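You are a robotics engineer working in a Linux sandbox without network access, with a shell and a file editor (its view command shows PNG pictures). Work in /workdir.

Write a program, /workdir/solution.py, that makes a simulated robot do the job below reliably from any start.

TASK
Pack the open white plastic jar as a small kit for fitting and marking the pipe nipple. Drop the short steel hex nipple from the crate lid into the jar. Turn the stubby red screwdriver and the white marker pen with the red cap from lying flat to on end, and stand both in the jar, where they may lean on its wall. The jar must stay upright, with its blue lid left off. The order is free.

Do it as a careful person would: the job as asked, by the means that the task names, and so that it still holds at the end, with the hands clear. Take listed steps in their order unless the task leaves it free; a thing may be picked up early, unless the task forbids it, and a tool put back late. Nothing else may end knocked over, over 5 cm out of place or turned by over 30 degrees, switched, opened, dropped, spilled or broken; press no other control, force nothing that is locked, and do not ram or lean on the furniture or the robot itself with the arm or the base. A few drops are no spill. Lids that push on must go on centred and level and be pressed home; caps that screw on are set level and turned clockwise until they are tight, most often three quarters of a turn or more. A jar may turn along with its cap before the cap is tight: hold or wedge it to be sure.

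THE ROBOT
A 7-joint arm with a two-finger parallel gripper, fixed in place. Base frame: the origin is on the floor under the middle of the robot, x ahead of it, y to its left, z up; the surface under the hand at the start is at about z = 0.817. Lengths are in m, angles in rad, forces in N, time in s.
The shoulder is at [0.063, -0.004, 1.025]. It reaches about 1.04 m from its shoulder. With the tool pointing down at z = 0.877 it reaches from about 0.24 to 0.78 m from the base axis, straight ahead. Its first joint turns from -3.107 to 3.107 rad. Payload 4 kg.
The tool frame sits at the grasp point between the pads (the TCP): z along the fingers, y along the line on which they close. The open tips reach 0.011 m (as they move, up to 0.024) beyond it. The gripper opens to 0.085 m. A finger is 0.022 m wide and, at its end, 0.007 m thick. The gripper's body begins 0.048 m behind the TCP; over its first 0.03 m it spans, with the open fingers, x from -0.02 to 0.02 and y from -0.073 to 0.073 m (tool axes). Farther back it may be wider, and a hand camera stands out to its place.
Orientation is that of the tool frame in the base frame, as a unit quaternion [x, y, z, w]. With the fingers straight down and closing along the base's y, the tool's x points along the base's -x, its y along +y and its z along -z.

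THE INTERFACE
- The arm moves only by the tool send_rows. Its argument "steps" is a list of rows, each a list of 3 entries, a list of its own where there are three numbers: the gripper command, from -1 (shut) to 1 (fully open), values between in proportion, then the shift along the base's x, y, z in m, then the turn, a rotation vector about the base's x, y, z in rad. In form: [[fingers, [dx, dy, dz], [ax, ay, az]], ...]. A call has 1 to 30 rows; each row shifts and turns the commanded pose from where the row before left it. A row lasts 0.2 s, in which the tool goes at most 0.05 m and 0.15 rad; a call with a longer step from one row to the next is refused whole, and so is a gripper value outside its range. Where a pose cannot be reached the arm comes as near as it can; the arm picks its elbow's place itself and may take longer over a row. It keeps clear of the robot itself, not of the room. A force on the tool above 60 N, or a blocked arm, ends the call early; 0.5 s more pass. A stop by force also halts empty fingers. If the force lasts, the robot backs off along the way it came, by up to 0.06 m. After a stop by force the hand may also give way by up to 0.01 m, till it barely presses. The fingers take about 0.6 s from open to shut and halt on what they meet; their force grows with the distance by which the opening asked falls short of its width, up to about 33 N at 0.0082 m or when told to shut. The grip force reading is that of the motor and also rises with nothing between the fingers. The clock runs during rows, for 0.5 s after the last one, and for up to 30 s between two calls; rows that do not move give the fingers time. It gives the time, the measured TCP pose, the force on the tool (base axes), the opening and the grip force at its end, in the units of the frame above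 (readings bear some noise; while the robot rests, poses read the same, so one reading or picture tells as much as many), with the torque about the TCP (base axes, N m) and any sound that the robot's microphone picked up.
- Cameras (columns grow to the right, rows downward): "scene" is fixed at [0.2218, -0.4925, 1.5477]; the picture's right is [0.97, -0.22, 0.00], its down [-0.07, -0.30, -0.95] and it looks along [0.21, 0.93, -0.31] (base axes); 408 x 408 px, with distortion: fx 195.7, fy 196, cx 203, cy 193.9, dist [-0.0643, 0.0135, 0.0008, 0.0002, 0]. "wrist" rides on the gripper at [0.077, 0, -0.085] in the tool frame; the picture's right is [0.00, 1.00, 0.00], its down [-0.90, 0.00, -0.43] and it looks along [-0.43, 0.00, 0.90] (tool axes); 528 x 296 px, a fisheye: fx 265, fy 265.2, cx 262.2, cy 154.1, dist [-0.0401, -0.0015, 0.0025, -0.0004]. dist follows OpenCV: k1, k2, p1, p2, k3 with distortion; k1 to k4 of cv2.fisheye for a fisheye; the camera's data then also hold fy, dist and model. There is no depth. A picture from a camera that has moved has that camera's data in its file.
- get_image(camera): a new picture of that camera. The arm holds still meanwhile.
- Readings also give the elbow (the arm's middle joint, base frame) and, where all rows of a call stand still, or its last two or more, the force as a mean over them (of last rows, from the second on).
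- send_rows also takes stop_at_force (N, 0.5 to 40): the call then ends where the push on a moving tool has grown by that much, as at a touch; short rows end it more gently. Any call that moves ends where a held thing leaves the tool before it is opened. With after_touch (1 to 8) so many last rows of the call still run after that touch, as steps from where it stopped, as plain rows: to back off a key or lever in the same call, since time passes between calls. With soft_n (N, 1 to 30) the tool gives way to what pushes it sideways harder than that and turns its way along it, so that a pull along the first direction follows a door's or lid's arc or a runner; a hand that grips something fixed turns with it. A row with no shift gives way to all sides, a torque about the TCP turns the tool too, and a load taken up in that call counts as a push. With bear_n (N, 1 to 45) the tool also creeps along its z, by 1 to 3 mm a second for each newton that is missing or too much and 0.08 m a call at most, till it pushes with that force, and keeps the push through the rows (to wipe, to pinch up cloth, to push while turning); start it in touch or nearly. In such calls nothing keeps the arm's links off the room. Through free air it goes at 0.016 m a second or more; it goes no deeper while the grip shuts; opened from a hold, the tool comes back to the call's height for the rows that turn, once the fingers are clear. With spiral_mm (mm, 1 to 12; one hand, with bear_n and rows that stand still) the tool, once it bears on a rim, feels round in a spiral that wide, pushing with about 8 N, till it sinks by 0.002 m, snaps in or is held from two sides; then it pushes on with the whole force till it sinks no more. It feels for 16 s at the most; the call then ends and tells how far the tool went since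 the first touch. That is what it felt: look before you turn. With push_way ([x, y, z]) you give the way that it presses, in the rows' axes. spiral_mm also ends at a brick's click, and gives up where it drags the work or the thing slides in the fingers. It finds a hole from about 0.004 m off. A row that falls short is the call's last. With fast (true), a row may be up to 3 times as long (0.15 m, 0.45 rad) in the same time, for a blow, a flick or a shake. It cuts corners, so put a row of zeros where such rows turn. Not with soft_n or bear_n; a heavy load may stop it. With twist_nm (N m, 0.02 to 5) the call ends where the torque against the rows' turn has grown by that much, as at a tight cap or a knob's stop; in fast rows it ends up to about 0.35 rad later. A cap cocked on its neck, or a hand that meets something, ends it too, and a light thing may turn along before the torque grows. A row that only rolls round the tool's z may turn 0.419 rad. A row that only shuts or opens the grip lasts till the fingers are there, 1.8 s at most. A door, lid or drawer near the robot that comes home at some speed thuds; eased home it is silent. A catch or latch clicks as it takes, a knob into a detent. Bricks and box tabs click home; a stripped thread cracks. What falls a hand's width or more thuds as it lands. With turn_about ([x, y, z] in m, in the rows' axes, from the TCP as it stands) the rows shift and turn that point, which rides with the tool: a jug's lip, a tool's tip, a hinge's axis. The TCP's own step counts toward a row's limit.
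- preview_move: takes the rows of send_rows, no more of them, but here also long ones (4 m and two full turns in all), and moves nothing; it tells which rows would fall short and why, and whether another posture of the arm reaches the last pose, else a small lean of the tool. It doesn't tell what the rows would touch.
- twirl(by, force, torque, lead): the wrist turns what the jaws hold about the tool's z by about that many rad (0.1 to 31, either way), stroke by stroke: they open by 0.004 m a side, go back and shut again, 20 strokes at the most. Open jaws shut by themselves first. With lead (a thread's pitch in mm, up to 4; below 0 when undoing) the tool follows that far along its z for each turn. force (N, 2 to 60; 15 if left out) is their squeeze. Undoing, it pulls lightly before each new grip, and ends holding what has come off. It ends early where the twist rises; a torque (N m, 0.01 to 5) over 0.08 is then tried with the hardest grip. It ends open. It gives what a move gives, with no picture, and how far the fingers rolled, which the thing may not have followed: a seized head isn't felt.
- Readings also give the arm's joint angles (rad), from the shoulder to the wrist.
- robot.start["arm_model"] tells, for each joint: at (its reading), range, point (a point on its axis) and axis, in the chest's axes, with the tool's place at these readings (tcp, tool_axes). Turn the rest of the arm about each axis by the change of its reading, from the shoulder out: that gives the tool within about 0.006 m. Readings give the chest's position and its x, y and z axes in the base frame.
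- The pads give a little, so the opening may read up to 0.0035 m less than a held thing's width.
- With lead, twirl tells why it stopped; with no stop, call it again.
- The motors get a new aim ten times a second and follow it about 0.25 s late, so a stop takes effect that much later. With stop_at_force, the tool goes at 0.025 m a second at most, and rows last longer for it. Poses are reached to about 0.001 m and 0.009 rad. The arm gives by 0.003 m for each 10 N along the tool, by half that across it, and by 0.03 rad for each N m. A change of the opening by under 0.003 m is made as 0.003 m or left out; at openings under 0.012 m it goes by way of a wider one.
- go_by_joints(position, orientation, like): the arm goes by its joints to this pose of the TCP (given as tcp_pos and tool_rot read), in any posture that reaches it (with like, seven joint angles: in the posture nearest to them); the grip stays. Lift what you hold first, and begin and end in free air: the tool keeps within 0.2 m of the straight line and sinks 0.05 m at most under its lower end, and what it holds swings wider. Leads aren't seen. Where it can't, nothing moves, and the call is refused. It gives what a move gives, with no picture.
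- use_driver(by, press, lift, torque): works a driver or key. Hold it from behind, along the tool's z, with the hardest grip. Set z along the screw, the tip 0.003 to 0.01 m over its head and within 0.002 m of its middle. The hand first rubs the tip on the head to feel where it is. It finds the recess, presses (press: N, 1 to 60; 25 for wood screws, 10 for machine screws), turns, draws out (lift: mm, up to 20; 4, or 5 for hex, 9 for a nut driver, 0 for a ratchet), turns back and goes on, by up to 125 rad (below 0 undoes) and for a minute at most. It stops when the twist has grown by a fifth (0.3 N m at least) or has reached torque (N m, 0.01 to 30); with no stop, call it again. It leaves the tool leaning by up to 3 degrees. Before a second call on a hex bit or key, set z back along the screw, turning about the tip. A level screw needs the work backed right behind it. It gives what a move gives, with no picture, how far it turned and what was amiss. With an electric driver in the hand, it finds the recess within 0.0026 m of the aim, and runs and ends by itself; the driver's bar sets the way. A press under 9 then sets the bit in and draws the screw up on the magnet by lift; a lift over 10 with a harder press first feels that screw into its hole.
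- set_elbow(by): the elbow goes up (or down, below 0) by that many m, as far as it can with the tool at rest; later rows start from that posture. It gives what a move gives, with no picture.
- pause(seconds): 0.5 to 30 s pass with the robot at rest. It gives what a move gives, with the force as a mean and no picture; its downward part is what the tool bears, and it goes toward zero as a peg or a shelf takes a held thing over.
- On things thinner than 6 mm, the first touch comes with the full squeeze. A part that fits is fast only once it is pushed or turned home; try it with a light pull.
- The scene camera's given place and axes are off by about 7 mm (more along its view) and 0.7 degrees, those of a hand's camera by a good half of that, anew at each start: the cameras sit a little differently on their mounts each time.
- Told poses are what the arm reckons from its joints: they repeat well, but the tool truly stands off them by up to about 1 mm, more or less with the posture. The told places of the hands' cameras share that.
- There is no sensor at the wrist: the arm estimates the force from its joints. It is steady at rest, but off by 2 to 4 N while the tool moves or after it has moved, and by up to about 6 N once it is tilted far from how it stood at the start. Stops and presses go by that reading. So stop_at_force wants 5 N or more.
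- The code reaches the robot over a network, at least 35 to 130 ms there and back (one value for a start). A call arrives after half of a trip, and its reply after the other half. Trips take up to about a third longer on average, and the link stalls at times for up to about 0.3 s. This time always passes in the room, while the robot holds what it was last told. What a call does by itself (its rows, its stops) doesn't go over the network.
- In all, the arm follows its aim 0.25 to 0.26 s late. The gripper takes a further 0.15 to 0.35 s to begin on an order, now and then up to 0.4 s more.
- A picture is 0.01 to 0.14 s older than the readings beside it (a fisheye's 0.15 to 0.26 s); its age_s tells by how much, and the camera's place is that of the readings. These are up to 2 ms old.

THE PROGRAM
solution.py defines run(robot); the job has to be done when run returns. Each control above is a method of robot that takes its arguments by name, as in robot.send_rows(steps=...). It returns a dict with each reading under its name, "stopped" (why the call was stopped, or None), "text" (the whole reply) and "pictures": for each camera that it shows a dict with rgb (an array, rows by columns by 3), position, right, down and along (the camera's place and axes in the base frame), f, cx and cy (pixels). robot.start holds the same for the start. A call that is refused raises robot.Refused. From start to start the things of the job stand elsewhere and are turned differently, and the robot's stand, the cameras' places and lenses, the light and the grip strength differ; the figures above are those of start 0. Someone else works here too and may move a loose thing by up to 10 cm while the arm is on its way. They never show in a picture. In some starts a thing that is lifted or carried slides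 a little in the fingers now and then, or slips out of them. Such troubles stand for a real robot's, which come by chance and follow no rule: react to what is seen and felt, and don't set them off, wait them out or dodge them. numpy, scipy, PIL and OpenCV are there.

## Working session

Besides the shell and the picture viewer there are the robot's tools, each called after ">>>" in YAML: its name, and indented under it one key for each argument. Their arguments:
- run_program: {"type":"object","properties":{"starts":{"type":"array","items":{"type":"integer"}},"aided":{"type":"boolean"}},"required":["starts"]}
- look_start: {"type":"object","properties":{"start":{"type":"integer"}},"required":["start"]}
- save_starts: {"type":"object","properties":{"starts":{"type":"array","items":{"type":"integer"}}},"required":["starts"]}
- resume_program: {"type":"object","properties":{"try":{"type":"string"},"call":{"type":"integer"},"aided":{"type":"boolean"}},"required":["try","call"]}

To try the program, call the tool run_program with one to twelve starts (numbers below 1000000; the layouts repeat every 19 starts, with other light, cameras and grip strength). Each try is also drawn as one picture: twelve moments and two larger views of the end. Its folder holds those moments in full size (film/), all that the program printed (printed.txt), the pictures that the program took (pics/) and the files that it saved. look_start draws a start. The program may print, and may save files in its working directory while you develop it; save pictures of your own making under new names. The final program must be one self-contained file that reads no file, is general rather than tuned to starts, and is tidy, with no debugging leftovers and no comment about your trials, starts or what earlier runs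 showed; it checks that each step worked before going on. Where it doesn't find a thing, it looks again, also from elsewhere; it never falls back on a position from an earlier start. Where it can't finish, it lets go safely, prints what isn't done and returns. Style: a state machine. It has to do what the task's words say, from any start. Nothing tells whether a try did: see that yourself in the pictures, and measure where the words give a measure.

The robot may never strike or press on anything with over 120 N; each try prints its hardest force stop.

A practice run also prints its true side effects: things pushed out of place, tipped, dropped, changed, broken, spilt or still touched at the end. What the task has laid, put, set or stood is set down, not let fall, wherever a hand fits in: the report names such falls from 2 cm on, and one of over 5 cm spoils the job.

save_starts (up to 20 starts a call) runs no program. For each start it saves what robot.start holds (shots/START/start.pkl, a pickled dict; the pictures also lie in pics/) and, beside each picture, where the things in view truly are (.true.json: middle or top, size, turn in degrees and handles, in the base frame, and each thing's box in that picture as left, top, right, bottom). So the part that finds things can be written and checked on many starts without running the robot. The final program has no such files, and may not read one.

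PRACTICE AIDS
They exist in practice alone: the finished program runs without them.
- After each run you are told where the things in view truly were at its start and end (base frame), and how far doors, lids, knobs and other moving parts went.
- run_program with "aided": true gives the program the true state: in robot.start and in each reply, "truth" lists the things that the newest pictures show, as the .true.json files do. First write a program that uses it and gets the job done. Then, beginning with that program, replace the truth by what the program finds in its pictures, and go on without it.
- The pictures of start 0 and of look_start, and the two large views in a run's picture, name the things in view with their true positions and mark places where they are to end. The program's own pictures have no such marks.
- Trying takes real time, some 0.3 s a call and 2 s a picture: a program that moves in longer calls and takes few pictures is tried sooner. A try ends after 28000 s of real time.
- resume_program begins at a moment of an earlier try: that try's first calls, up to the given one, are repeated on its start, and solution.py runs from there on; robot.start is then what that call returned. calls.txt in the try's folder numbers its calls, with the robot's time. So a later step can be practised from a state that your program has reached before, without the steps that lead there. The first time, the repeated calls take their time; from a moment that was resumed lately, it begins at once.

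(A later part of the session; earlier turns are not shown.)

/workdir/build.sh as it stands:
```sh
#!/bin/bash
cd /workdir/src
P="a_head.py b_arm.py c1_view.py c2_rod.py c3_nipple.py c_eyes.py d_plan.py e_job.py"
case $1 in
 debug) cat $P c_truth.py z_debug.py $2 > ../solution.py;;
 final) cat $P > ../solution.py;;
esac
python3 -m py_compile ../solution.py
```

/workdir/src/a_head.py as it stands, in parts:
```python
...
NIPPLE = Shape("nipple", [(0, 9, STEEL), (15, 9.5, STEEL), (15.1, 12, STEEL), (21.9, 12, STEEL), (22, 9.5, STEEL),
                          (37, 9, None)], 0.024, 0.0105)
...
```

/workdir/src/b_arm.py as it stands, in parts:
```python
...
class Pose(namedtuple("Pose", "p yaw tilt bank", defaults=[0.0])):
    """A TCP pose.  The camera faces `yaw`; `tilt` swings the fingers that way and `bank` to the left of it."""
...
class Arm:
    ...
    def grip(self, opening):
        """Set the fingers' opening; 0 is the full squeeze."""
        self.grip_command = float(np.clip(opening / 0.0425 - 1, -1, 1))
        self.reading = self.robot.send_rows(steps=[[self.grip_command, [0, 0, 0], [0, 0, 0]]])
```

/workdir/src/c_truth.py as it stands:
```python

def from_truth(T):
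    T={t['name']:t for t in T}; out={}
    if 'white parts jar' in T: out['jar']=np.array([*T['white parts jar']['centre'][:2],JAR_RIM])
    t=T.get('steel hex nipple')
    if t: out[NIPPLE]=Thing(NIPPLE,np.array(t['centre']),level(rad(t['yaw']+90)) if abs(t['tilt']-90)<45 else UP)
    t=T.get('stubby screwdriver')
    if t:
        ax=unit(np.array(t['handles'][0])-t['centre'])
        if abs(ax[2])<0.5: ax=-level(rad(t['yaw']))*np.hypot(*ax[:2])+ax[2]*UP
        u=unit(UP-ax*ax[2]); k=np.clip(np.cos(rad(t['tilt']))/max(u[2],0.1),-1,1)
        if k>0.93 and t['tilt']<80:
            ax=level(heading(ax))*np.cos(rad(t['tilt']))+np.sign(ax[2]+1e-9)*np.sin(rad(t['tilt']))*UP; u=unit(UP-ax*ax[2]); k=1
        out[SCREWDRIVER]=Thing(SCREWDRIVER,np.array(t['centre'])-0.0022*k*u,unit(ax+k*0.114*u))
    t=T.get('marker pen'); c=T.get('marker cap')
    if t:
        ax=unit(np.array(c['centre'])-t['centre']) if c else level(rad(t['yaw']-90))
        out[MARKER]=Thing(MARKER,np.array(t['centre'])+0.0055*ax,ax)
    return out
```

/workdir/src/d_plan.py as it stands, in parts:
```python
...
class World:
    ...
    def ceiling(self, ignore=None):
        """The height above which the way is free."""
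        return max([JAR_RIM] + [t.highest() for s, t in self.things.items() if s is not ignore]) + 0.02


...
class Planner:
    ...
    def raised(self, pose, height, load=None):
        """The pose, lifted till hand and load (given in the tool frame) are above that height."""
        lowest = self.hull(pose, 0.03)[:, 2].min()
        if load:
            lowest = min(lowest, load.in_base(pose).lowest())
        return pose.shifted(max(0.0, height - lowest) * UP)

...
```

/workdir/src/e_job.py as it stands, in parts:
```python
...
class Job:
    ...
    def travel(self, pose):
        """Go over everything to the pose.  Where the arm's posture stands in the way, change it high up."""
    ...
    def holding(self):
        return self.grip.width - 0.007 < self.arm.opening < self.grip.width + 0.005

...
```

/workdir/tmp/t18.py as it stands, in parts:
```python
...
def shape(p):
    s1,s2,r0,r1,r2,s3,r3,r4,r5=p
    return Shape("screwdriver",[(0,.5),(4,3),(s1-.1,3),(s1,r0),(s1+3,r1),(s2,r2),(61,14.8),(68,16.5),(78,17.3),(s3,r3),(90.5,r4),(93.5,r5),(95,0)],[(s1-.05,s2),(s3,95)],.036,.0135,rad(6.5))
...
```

View /workdir/tmp/s.png

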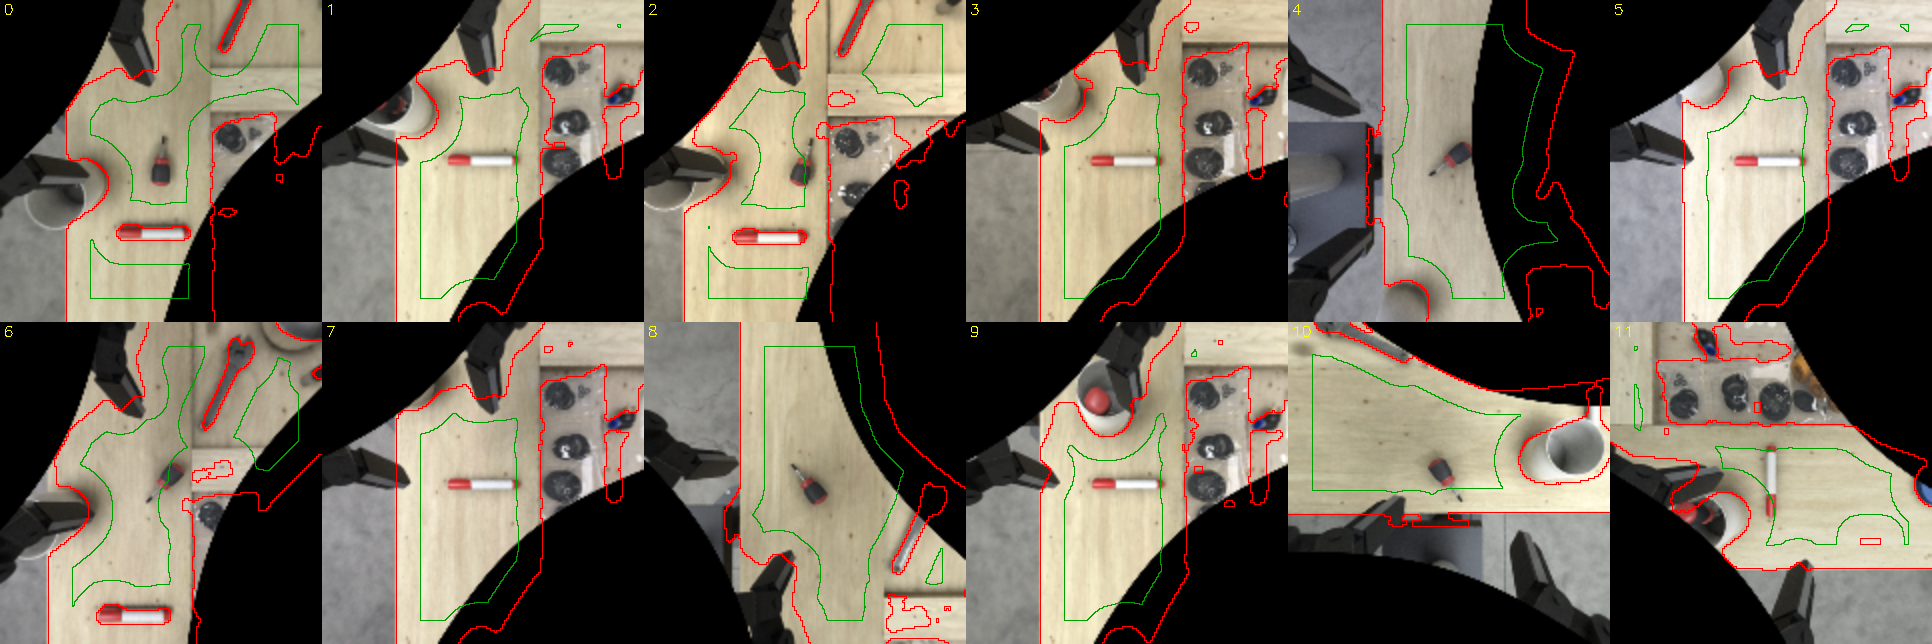

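```bash
cd /workdir && sed -i '/is_bare.room, is_bare.grid/d' src/c_eyes.py && cat > src/x_inject.py <<'E'

def _resume(job):
    rng=np.random.default_rng(int(abs(job.arm.p[0])*1e6+job.arm.robot.start['pictures']['wrist']['f']*1000))
    done=set(); carry0=job.carry
    def carry():
        if job.shape in done or not job.holding(): return carry0()
        done.add(job.shape); a=job.arm.pose; t=job.world.things[job.shape]
        for _ in range(50):
            p=t.centre+rng.uniform(0,.75 if job.shape is NIPPLE else .5)*(job.world.jar-t.centre)*(1,1,0)+(*rng.uniform(-.04,.04,2),0)
            if np.linalg.norm((p-job.world.jar)[:2])>.11: break
        pose=Pose(p,a.yaw+rng.uniform(-.6,.6),a.tilt*rng.uniform(0.3,1))
        job.travel(job.planner.raised(pose,job.world.ceiling(job.shape),job.load))
        print('INJECT drop',job.shape.name,job.arm.p); job.arm.grip(.06); job.arm.grip(0)
        return job.lost
    job.carry=carry
    return job.begin
E
./build.sh debug x_inject.py
```

```text
(no output)
```

>>> run_program:
  starts: [26,27,28,29,30,44]
  aided: true

```text
start 26: the program ran to its end; ended at 606 s after 356 calls; force stops 0; side effects: none; picture: runs/019_start26/film.png
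truly, at the start (base frame, m): steel hex nipple middle [0.682, 0.231, 0.81], turned 88.0 degrees; white parts jar middle [0.291, 0.243, 0.861], turned -67.0 degrees; stubby screwdriver middle [0.279, -0.113, 0.833], turned -3.0 degrees; marker pen middle [0.411, 0.42, 0.826], turned -90.0 degrees; 53 mm O-ring middle [0.566, 0.233, 0.804], turned -90.0 degrees; 45 mm O-ring middle [0.574, 0.246, 0.808], turned -90.0 degrees; marker cap middle [0.359, 0.419, 0.825], turned -90.0 degrees; flat flange gasket middle [0.567, 0.235, 0.801], turned -90.0 degrees; o-ring bag middle [0.595, 0.235, 0.804]; 28 x 50 x 5 mm rod seal middle [0.578, 0.347, 0.804], turned -90.0 degrees; 46 mm O-ring middle [0.599, 0.349, 0.815], turned -91.0 degrees; 28 x 50 x 7 mm rod seal middle [0.596, 0.343, 0.81], turned -90.0 degrees; small o-ring bag middle [0.62, 0.235, 0.802]; grey rubber washer middle [0.584, 0.345, 0.801], turned -90.0 degrees; rod seal bag middle [0.596, 0.337, 0.805]; 64 mm O-ring middle [0.571, 0.427, 0.817], turned -90.0 degrees
truly, at the end (base frame, m): steel hex nipple middle [0.297, 0.249, 0.831], turned -59.0 degrees; white parts jar middle [0.291, 0.243, 0.861], turned -67.0 degrees; stubby screwdriver middle [0.321, -0.121, 0.833], turned 58.0 degrees; marker pen middle [0.301, 0.222, 0.882], turned 56.0 degrees; marker cap middle [0.302, 0.223, 0.934], turned 56.0 degrees; 53 mm O-ring middle [0.566, 0.233, 0.804], turned -90.0 degrees; flat flange gasket middle [0.567, 0.235, 0.801], turned -90.0 degrees; 45 mm O-ring middle [0.574, 0.246, 0.808], turned -90.0 degrees; 9 x 16 x 3.5 mm stem seal middle [0.572, 0.241, 0.803], turned -90.0 degrees; o-ring bag middle [0.595, 0.235, 0.804]; 28 x 50 x 5 mm rod seal middle [0.578, 0.347, 0.804], turned -90.0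 degrees; 14 mm O-ring middle [0.614, 0.235, 0.802], turned -90.0 degrees; grey rubber washer middle [0.584, 0.345, 0.801], turned -90.0 degrees; 28 x 50 x 7 mm rod seal middle [0.596, 0.343, 0.81], turned -90.0 degrees; 46 mm O-ring middle [0.599, 0.349, 0.815], turned -91.0 degrees; small o-ring bag middle [0.62, 0.235, 0.802]
truly, parts that move: air valve turns from 0 (shut) to 90 (open) degrees: -0 at the start, -0 to -0 on the way, -0 at the end; pressure knob turns from 0 (shut) to 270 (open) degrees: 0 at the start, 0 to 0 on the way, 0 at the end; press button slides from 0 (shut) to 6 (open) mm: -0 at the start, -0 to -0 on the way, -0 at the end; press ram slides from 0 (shut) to 60 (open) mm: -0 at the start, -0 to -0 on the way, -0 at the end; bronze bush slides from 0 (shut) to 12 (open) mm: 0 at the start, 0 to 0 on the way, 0 at the end
, 2.4, 0.5] 1} {mar err [-1.0, 3.1, 2.8] 2}
[327 606s cpu0.0] finish 
Not packed: screwdriver.



                                                                                                                                                                                                                                                                                                                                                                                                                                                                                                                                                                                                                                                                                                                                                                                                                                                                                                                                                                                                                                                                                                                                                                                                                                                                                                                                                                                                                                                                                          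                                                                                                                                                                                                                                                                                                                                                                                                                                                                                                                                                                                                                                                                                                                                                                                                                                                                                                                                                                                                      .

start 27: the program ran to its end; ended at 423 s after 273 calls; force stops 0; side effects: flange oring was pushed out of place; picture: runs/019_start27/film.png
truly, at the start (base frame, m): steel hex nipple middle [0.682, 0.232, 0.81], turned 88.0 degrees; white parts jar middle [0.274, 0.28, 0.861], turned -63.0 degrees; stubby screwdriver middle [0.313, 0.072, 0.833], turned -54.0 degrees; marker pen middle [0.411, 0.42, 0.826], turned -90.0 degrees; marker cap middle [0.359, 0.419, 0.825], turned -90.0 degrees; 45 mm O-ring middle [0.574, 0.246, 0.808], turned -90.0 degrees; 53 mm O-ring middle [0.566, 0.233, 0.804], turned -90.0 degrees; flat flange gasket middle [0.566, 0.235, 0.801], turned -90.0 degrees; 28 x 50 x 5 mm rod seal middle [0.578, 0.347, 0.804], turned -90.0 degrees; o-ring bag middle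 [0.595, 0.235, 0.804]; 46 mm O-ring middle [0.599, 0.349, 0.815], turned -91.0 degrees; 28 x 50 x 7 mm rod seal middle [0.596, 0.344, 0.81], turned -90.0 degrees; grey rubber washer middle [0.584, 0.345, 0.801], turned -90.0 degrees; rod seal bag middle [0.596, 0.337, 0.805]; 64 mm O-ring middle [0.571, 0.428, 0.817], turned -90.0 degrees; 43 x 59 x 6.5 mm piston seal middle [0.565, 0.426, 0.812], turned -90.0 degrees
truly, at the end (base frame, m): steel hex nipple middle [0.261, 0.264, 0.831], turned 57.0 degrees; white parts jar middle [0.269, 0.278, 0.861], turned -59.0 degrees; stubby screwdriver middle [0.263, 0.286, 0.869], turned -12.0 degrees; marker pen middle [0.29, 0.278, 0.882], turned 176.0 degrees; marker cap middle [0.289, 0.278, 0.934], turned 176.0 degrees; 53 mm O-ring middle [0.551, 0.229, 0.805], turned -122.0 degrees; 45 mm O-ring middle [0.57, 0.241, 0.811], turned -92.0 degrees; flat flange gasket middle [0.566, 0.224, 0.801], turned -86.0 degrees; o-ring bag middle [0.592, 0.235, 0.807]; 28 x 50 x 5 mm rod seal middle [0.578, 0.349, 0.804], turned -88.0 degrees; grey rubber washer middle [0.585, 0.347, 0.801], turned -88.0 degrees; 28 x 50 x 7 mm rod seal middle [0.596, 0.346, 0.81], turned -89.0 degrees; 46 mm O-ring middle [0.599, 0.352, 0.815], turned -89.0 degrees; 14 mm O-ring middle [0.611, 0.221, 0.803], turned -75.0 degrees; rod seal bag middle [0.596, 0.337, 0.804]; 43 x 59 x 6.5 mm piston seal middle [0.565, 0.426, 0.812], turned -90.0 degrees
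.5] 5} {mar err [-0.6, 1.9, 2.2] 2}
[273 423s cpu0.0] finish 
All three things are in the jar.



                                                                                                                                                                                                                                                                                                                                                                                                                                                                                                                                                                                                                                                                                                                                                                                                                                                                                                                                                                                                                                                                                                                                                                                                                                                                                                                                                                                                                                                                                                                                                                                                                                                                                                                                                                                                                                                                                                                                                                                                                                                                                                                                                                                                                                                                                                                                                                                              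                                                                                                  .

start 28: the program ran to its end; ended at 725 s after 456 calls; force stops 0; side effects: rod seal was pushed out of place; small oring was pushed out of place; rod seal was pushed out of place; picture: runs/019_start28/film.png
truly, at the start (base frame, m): steel hex nipple middle [0.732, 0.232, 0.81], turned 88.0 degrees; white parts jar middle [0.351, 0.32, 0.861], turned 1.0 degrees; stubby screwdriver middle [0.513, 0.271, 0.833], turned 126.0 degrees; marker pen middle [0.461, 0.42, 0.826], turned -90.0 degrees; marker cap middle [0.409, 0.419, 0.825], turned -90.0 degrees
truly, at the end (base frame, m): steel hex nipple middle [0.687, 0.247, 0.811], turned 106.0 degrees; white parts jar middle [0.351, 0.323, 0.861], turned 0.0 degrees; stubby screwdriver middle [0.336, 0.328, 0.867], turned -27.0 degrees; marker pen middle [0.368, 0.321, 0.882], turned -87.0 degrees; marker cap middle [0.368, 0.319, 0.934], turned -87.0 degrees; 14 mm O-ring middle [0.541, 0.258, 0.819], turned -180.0 degrees; 53 mm O-ring middle [0.616, 0.232, 0.804], turned -90.0 degrees; 45 mm O-ring middle [0.625, 0.245, 0.808], turned -90.0 degrees; flat flange gasket middle [0.617, 0.234, 0.801], turned -89.0 degrees; 9 x 16 x 3.5 mm stem seal middle [0.622, 0.24, 0.803], turned -89.0 degrees; grey rubber washer middle [0.633, 0.343, 0.801], turned -71.0 degrees; 43 x 59 x 6.5 mm piston seal middle [0.615, 0.427, 0.812], turned -90.0 degrees; 64 mm O-ring middle [0.621, 0.428, 0.817], turned -90.0 degrees; 28 x 50 x 5 mm rod seal middle [0.643, 0.345, 0.805], turned -32.0 degrees; o-ring bag middle [0.645, 0.234, 0.805]; rod seal bag middle [0.652, 0.336, 0.807]
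truly, parts that move: press button slides from 0 (shut) to 6 (open) mm: -0 at the start, -0 to -0 on the way, -0 at the end; bronze bush slides from 0 (shut) to 12 (open) mm: 0 at the start, 0 to 0 on the way, 0 at the end; press ram slides from 0 (shut) to 60 (open) mm: -0 at the start, -0 to -0 on the way, -0 at the end; pressure knob turns from 0 (shut) to 270 (open) degrees: 0 at the start, 0 to 0 on the way, 0 at the end; air valve turns from 0 (shut) to 90 (open) degrees: -0 at the start, -0 to -0 on the way, -0 at the end; leak test key slides from 0 (shut) to 2 (open) mm: -0 at the start, -0 to -0 on the way, -0 at the end
r [3.5, 0.3, 3.0] 3} {mar err [0.2, 0.6, 3.1] 2}
[426 725s cpu0.0] finish 
Not packed: nipple.



                                                                                                                                                                                                                                                                                                                                                                                                                                                                                                                                                                                                                                                                                                                                                                                                                                                                                                                                                                                                                                                                                                                                                                                                                                                                                                                                                                                                                                                                                                                                                                                                                                                                                                                             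                                                                                                                                                                                                                                                                                                                                                                                                                                                                                                                                                                                                                                                                                                                                                                   .

start 29: the program ran to its end; ended at 397 s after 265 calls; force stops 0; side effects: small oring was pushed out of place; picture: runs/019_start29/film.png
truly, at the start (base frame, m): steel hex nipple middle [0.732, 0.231, 0.81], turned 88.0 degrees; white parts jar middle [0.317, 0.326, 0.861], turned -167.0 degrees; stubby screwdriver middle [0.47, 0.28, 0.833], turned -84.0 degrees; marker pen middle [0.461, 0.42, 0.826], turned -90.0 degrees; adjustable spanner middle [0.64, -0.04, 0.808], turned -65.0 degrees; 53 mm O-ring middle [0.616, 0.233, 0.804], turned -90.0 degrees; flat flange gasket middle [0.617, 0.235, 0.801], turned -90.0 degrees; 45 mm O-ring middle [0.624, 0.246, 0.808], turned -90.0 degrees; o-ring bag middle [0.645, 0.235, 0.804]
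truly, at the end (base frame, m): steel hex nipple middle [0.349, 0.328, 0.831], turned -9.0 degrees; white parts jar middle [0.326, 0.327, 0.861], turned -162.0 degrees; stubby screwdriver middle [0.333, 0.321, 0.869], turned 144.0 degrees; marker pen middle [0.311, 0.337, 0.894], turned -166.0 degrees; marker cap middle [0.31, 0.337, 0.842], turned -166.0 degrees; 53 mm O-ring middle [0.622, 0.243, 0.804], turned -94.0 degrees; 45 mm O-ring middle [0.63, 0.255, 0.808], turned -99.0 degrees; flat flange gasket middle [0.622, 0.243, 0.801], turned -95.0 degrees; 28 x 50 x 5 mm rod seal middle [0.628, 0.347, 0.804], turned -90.0 degrees; 9 x 16 x 3.5 mm stem seal middle [0.631, 0.252, 0.803], turned -83.0 degrees; 43 x 59 x 6.5 mm piston seal middle [0.616, 0.426, 0.812], turned -90.0 degrees; 64 mm O-ring middle [0.621, 0.428, 0.817], turned -90.0 degrees; grey rubber washer middle [0.634, 0.345, 0.801], turned -90.0 degrees; 46 mm O-ring middle [0.649, 0.349, 0.815], turned -91.0 degrees; 28 x 50 x 7 mm rod seal middle [0.646, 0.343, 0.81], turned -90.0 degrees; grey rubber diaphragm middle [0.617, 0.426, 0.801], turned -90.0 degrees
0.6] 2} {mar err [2.7, 0.8, 1.2] 2}
[265 397s cpu0.0] finish 
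All three things are in the jar.



                                                                                                                                                                                                                                                                                                                                                                                                                                                                                                                                                                                                                                                                                                                                                                                                                                                                                                                                                                                                                                                                                                                                                                                                                                                                                                                                                                                                                                                                                                                                                                                                                                                                                                                                                                                                                                                                                                                                                                                                                                                                                                                                                                                                                                                                                                                                                                                                                                                            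                                    .

start 30: the program ran to its end; ended at 414 s after 249 calls; force stops 0; side effects: none; picture: runs/019_start30/film.png
truly, at the start (base frame, m): steel hex nipple middle [0.632, 0.281, 0.81], turned 88.0 degrees; white parts jar middle [0.272, 0.215, 0.861], turned -131.0 degrees; stubby screwdriver middle [0.399, 0.241, 0.833], turned -174.0 degrees; marker pen middle [0.361, 0.47, 0.826], turned -90.0 degrees; marker cap middle [0.309, 0.469, 0.825], turned -90.0 degrees
truly, at the end (base frame, m): steel hex nipple middle [0.237, 0.219, 0.839], turned 61.0 degrees; white parts jar middle [0.265, 0.217, 0.861], turned -132.0 degrees; stubby screwdriver middle [0.254, 0.228, 0.867], turned -33.0 degrees; marker pen middle [0.273, 0.208, 0.894], turned -142.0 degrees; 53 mm O-ring middle [0.516, 0.283, 0.804], turned -90.0 degrees; flat flange gasket middle [0.517, 0.285, 0.801], turned -90.0 degrees; 45 mm O-ring middle [0.524, 0.296, 0.808], turned -90.0 degrees; 9 x 16 x 3.5 mm stem seal middle [0.522, 0.291, 0.803], turned -90.0 degrees; o-ring bag middle [0.545, 0.285, 0.804]; 14 mm O-ring middle [0.564, 0.27, 0.802], turned -90.0 degrees; small o-ring bag middle [0.57, 0.285, 0.802]; 14 mm O-ring middle [0.577, 0.277, 0.803], turned -90.0 degrees; adjustable spanner middle [0.54, 0.01, 0.808], turned -65.0 degrees; 28 x 50 x 5 mm rod seal middle [0.528, 0.397, 0.804], turned -90.0 degrees; grey rubber washer middle [0.534, 0.395, 0.801], turned -90.0 degrees; 28 x 50 x 7 mm rod seal middle [0.546, 0.393, 0.81], turned -90.0 degrees
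.0] 3} {mar err [2.2, -0.6, 1.8] 2}
[249 414s cpu0.0] finish 
All three things are in the jar.



                                                                                                                                                                                                                                                                                                                                                                                                                                                                                                                                                                                                                                                                                                                                                                                                                                                                                                                                                                                                                                                                                                                                                                                                                                                                                                                                                                                                                                                                                                                                                                                                                                                                                                                                                                                                                                                                                                                                                                                                                                                                                                                                                                                                                                                                                                                                                                                              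                                                                                                  .

start 44: the program ran to its end; ended at 533 s after 314 calls; force stops 0; side effects: none; picture: runs/019_start44/film.png
truly, at the start (base frame, m): steel hex nipple middle [0.182, -0.632, 0.81], turned -2.0 degrees; white parts jar middle [0.282, -0.286, 0.861], turned -95.0 degrees; stubby screwdriver middle [0.089, -0.242, 0.833], turned 58.0 degrees; marker pen middle [0.37, -0.361, 0.826], turned 180.0 degrees; adjustable spanner middle [-0.09, -0.54, 0.808], turned -155.0 degrees; 53 mm O-ring middle [0.183, -0.516, 0.804], turned 180.0 degrees
truly, at the end (base frame, m): white parts jar middle [0.21, -0.292, 0.861], turned -108.0 degrees; stubby screwdriver middle [0.202, -0.298, 0.869], turned 22.0 degrees; marker pen middle [0.224, -0.284, 0.894], turned 163.0 degrees; marker cap middle [0.222, -0.284, 0.842], turned 163.0 degrees; 53 mm O-ring middle [0.183, -0.516, 0.804], turned 180.0 degrees; 45 mm O-ring middle [0.196, -0.524, 0.808], turned 180.0 degrees; flat flange gasket middle [0.185, -0.516, 0.801], turned 180.0 degrees; 9 x 16 x 3.5 mm stem seal middle [0.191, -0.522, 0.803], turned 180.0 degrees; o-ring bag middle [0.185, -0.545, 0.804]; 28 x 50 x 5 mm rod seal middle [0.297, -0.528, 0.804], turned -180.0 degrees; 14 mm O-ring middle [0.17, -0.564, 0.802], turned -180.0 degrees; grey rubber washer middle [0.295, -0.534, 0.801], turned 180.0 degrees; 28 x 50 x 7 mm rod seal middle [0.294, -0.546, 0.81], turned 180.0 degrees; 46 mm O-ring middle [0.299, -0.549, 0.815], turned 179.0 degrees; small o-ring bag middle [0.185, -0.57, 0.802]; rod seal bag middle [0.287, -0.546, 0.804]
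truly, parts that move: bronze bush slides from 0 (shut) to 12 (open) mm: 0 at the start, 0 to 0 on the way, 0 at the end
.1] 0} {mar err [-0.8, 0.4, 2.0] 2}
[312 533s cpu0.0] finish 
All three things are in the jar.



                                                                                                                                                                                                                                                                                                                                                                                                                                                                                                                                                                                                                                                                                                                                                                                                                                                                                                                                                                                                                                                                                                                                                                                                                                                                                                                                                                                                                                                                                                                                                                                                                                                                                                                                                                                                                                                                                                                                                                                                                                                                                                                                                                                                                                                                    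                                                                                                                                                                                                                            .
```

```bash
cd /workdir && ls && ls src runs | head -100 && wc -l src/*.py && cat build.sh show.sh
```

```text
__pycache__
build.sh
ev.py
exp1.py
exp2.py
exp3.py
explib.py
kin.py
lg.py
nip.py
off.py
pics
runs
shots
show.sh
sol_debug_018.py
solution.py
src
src_bak1
src_bak2
start0
tmp
tools.py
runs:
002_start1
003_start0
004_start0
005_start19
005_start38
005_start57
006_start38
007_start0
007_start1
008_start1
008_start2
008_start3
008_start4
009_start2
010_start2
011_start2
012_start2
013_start2
014_start2
015_start2
015_start3
015_start5
015_start6
015_start7
015_start8
016_start11
016_start13
016_start25
016_start9
017_start10
017_start12
017_start14
017_start15
018_start16
018_start17
018_start18
018_start20
018_start21
018_start22
018_start23
018_start24
019_start26
019_start27
019_start28
019_start29
019_start30
019_start44

src:
a_head.py
b_arm.py
c1_view.py
c2_rod.py
c3_nipple.py
c_eyes.py
c_truth.py
d_plan.py
e_job.py
x_collect.py
x_inject.py
z_debug.py
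  116 src/a_head.py
  151 src/b_arm.py
  182 src/c1_view.py
  160 src/c2_rod.py
   95 src/c3_nipple.py
  164 src/c_eyes.py
   19 src/c_truth.py
  237 src/d_plan.py
  363 src/e_job.py
   26 src/x_collect.py
   16 src/x_inject.py
   44 src/z_debug.py
 1573 total
#!/bin/bash
cd /workdir/src
P="a_head.py b_arm.py c1_view.py c2_rod.py c3_nipple.py c_eyes.py d_plan.py e_job.py"
case $1 in
 debug) cat $P c_truth.py z_debug.py $2 > ../solution.py;;
 final) cat $P > ../solution.py;;
esac
python3 -m py_compile ../solution.py
#!/bin/bash
for d in "$@"; do echo == $d; cut -c1-330 $d/printed.txt | grep -v '^\s*\.\?$' | grep -v 'by joints' | grep -v 'as much as was' ; done
```

```bash
cd /workdir && ./show.sh runs/019_start26
```

```text
== runs/019_start26
[1 8s cpu0.0] begin 
[5 11s cpu0.4] survey 
[19 37s cpu0.8] calibrate 
[32 58s cpu4.2] locate nip c=[0.6835, 0.2354, 0.8105] hd=0 pitch=0 jar [0.2905 0.2452] {nip err [1.5, 4.4, 0.5] 2}
[32 58s cpu0.0] plan [0.0, 0.0, 0.0, 0.034] lay None
[41 74s cpu0.3] pick w 0.0235 load nip c=[0.0002, 0.0, 0.0155] hd=180 pitch=0 at nip c=[0.6835, 0.2354, 0.8105] hd=0 pitch=0 {nip err [1.5, 4.4, 0.5] 2}
INJECT drop nipple [0.4263 0.2667 0.9526]
[44 81s cpu0.0] carry w 0.0000 load nip c=[0.0002, 0.0, 0.0155] hd=180 pitch=0
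The nipple slipped out of the fingers.
[44 81s cpu0.0] lost 
[52 93s cpu1.0] inspect jar [0.2903 0.2456] 
[61 104s cpu2.7] locate nip c=[0.4643, 0.1675, 0.8275] hd=21 pitch=0 jar [0.2903 0.2456] {nip err [-0.7, 2.5, 0.5] 1}
[61 104s cpu0.0] plan [0.0, 180.0, 0.0, 0.034] lay None
[70 116s cpu0.4] pick w 0.0241 load nip c=[0.0002, -0.0, 0.016] hd=0 pitch=0 at nip c=[0.4643, 0.1675, 0.8275] hd=21 pitch=0 {nip err [-0.7, 2.5, 0.5] 1}
[74 122s cpu0.3] carry w 0.0241 load nip c=[0.0002, -0.0, 0.016] hd=0 pitch=0
[79 129s cpu0.1] drop nip c=[0.2954, 0.2479, 0.8767] hd=31 pitch=-0 off [0.0052 0.0029] tilt 0 yaw 212 entry 0 0
[87 137s cpu0.9] inspect jar [0.2903 0.2455] nip c=[0.2953, 0.2515, 0.8315] hd=30 pitch=0 {nip err [-1.7, 2.5, 0.5] 1}
    call 101 send_rows |  | SHORT [-0.0273, 0.3552, 1.0087] 0.0853 [1.6, -0.1, -1.3] [0.738, -0.127, -0.939, 2.15, -0.248, 0.649, 0.276]
    call 103 send_rows |  | SHORT [-0.0271, 0.3551, 1.0117] 0.0853 [0.4, 0.0, -2.6] [0.796, -0.127, -0.887, 2.145, -0.236, 0.658, 0.264]
    call 105 send_rows |  | SHORT [-0.0271, 0.3551, 1.0117] 0.0853 [0.4, 0.1, -2.6] [0.796, -0.127, -0.887, 2.145, -0.236, 0.658, 0.264]
    call 115 send_rows |  | SHORT [-0.0352, 0.3532, 1.0083] 0.0853 [-0.5, -0.9, -1.8] [0.885, -0.117, -0.833, 2.161, -0.22, 0.632, 0.239]
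    call 117 send_rows |  | SHORT [-0.0344, 0.3531, 1.0115] 0.0853 [-0.8, -1.1, -3.0] [1.056, -0.103, -0.691, 2.149, -0.155, 0.648, 0.171]
    call 119 send_rows |  | SHORT [-0.0358, 0.3527, 1.0115] 0.0853 [-0.2, -1.1, -3.0] [1.059, -0.106, -0.686, 2.152, -0.169, 0.642, 0.19]
[139 262s cpu3.2] locate 
[148 275s cpu2.6] inspect jar [0.2904 0.2453] nip c=[0.2954, 0.2513, 0.8315] hd=30 pitch=0 {nip err [-1.6, 2.3, 0.5] 1}
    call 162 send_rows |  | SHORT [-0.0267, 0.355, 1.0066] 0.0853 [0.3, -3.3, -1.6] [0.745, -0.122, -0.93, 2.157, -0.251, 0.641, 0.286]
    call 164 send_rows |  | SHORT [-0.0309, 0.3541, 1.0105] 0.0853 [1.1, -1.4, -0.5] [0.895, -0.117, -0.812, 2.152, -0.211, 0.646, 0.246]
    call 166 send_rows |  | SHORT [-0.0323, 0.3537, 1.0108] 0.0853 [1.1, -1.9, -1.4] [0.895, -0.117, -0.815, 2.15, -0.209, 0.648, 0.241]
    call 173 send_rows |  | SHORT [-0.0339, 0.3521, 1.006] 0.0853 [2.2, -0.8, -1.5] [0.885, -0.113, -0.833, 2.164, -0.215, 0.63, 0.246]
    call 175 send_rows |  | SHORT [-0.0342, 0.3525, 1.011] 0.0853 [1.1, -0.8, -2.6] [0.948, -0.113, -0.775, 2.152, -0.202, 0.646, 0.23]
    call 177 send_rows |  | SHORT [-0.0342, 0.3525, 1.011] 0.0853 [1.1, -0.8, -2.5] [0.948, -0.115, -0.775, 2.152, -0.202, 0.646, 0.23]
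[197 392s cpu3.5] locate 
[206 406s cpu2.6] inspect jar [0.2902 0.2452] nip c=[0.2952, 0.2512, 0.8315] hd=30 pitch=0 {nip err [-1.8, 2.2, 0.5] 1}
[225 438s cpu1.8] locate scr c=[0.2788, -0.111, 0.8305] hd=176 pitch=6 jar [0.2907 0.2453] {scr err [-0.2, 2.0, -0.3] 1}
[225 438s cpu0.2] plan [0.02, 180.0, -15.0, 0.053] lay scr c=[0.3207, -0.1222, 0.8305] hd=-119 pitch=6
[234 454s cpu0.3] pick w 0.0360 load scr c=[-0.0194, -0.0, 0.0088] hd=-0 pitch=9 at scr c=[0.2791, -0.1112, 0.8305] hd=177 pitch=6 {scr err [0.1, 1.8, -0.3] 0}
[235 457s cpu0.0] turn 
[239 462s cpu0.0] set_down 
[251 481s cpu1.0] locate mar c=[0.4042, 0.4218, 0.826] hd=-180 pitch=0 jar [0.2907 0.2453] {mar err [-1.3, 1.9, 0.1] 1}
[251 481s cpu0.1] plan [0.04, 0.0, -40.0, 0.038] lay None
[260 494s cpu0.5] pick w 0.0197 load mar c=[0.0303, 0.0, 0.0491] hd=-180 pitch=-40 at mar c=[0.4047, 0.4214, 0.826] hd=-179 pitch=0 {mar err [-0.8, 1.5, 0.1] 1}
INJECT drop marker [0.4104 0.4337 0.9869]
[263 500s cpu0.0] carry w 0.0000 load mar c=[0.0303, 0.0, 0.0491] hd=-180 pitch=-40
The marker slipped out of the fingers.
[263 500s cpu0.0] lost 
[271 509s cpu3.5] inspect jar [0.2903 0.2453] nip c=[0.2953, 0.2513, 0.8315] hd=30 pitch=0 {nip err [-1.7, 2.3, 0.5] 1}
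[280 522s cpu1.1] locate mar c=[0.4265, 0.4766, 0.826] hd=-179 pitch=0 jar [0.2903 0.2453] {mar err [-1.0, 2.6, 0.1] 2}
[280 522s cpu0.1] plan [0.04, 0.0, -40.0, 0.038] lay None
[289 534s cpu0.4] pick w 0.0197 load mar c=[0.0301, -0.0, 0.0495] hd=180 pitch=-40 at mar c=[0.4272, 0.4763, 0.826] hd=-179 pitch=0 {mar err [-0.3, 2.3, 0.1] 2}
[293 541s cpu1.3] carry w 0.0197 load mar c=[0.0284, 0.001, 0.0518] hd=-179 pitch=-41
[298 552s cpu0.1] stand mar c=[0.4272, 0.4763, 0.826] hd=-179 pitch=0 off [0.1365 0.2305] tilt 49 yaw 120 entry 49 -0
[302 558s cpu1.2] carry w 0.0197 load mar c=[0.0282, 0.0012, 0.0522] hd=-179 pitch=-41
[307 568s cpu0.1] stand mar c=[0.4272, 0.4763, 0.826] hd=-179 pitch=0 off [0.1368 0.2305] tilt 49 yaw 120 entry 49 -0
[311 574s cpu1.1] carry w 0.0197 load mar c=[0.0282, 0.0012, 0.0526] hd=-179 pitch=-40
[316 586s cpu0.0] stand mar c=[0.3003, 0.2263, 0.8877] hd=22 pitch=89 off [ 0.01   -0.0193] tilt 50 yaw 120 entry 50 -0
[326 602s cpu3.2] inspect jar [0.2903 0.2454] nip c=[0.2953, 0.2514, 0.8315] hd=30 pitch=0 | mar c=[0.3001, 0.2252, 0.8903] hd=-59 pitch=90 {nip err [-1.7, 2.4, 0.5] 1} {mar err [-1.0, 3.1, 2.8] 2}
[327 606s cpu0.0] finish 
Not packed: screwdriver.
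```

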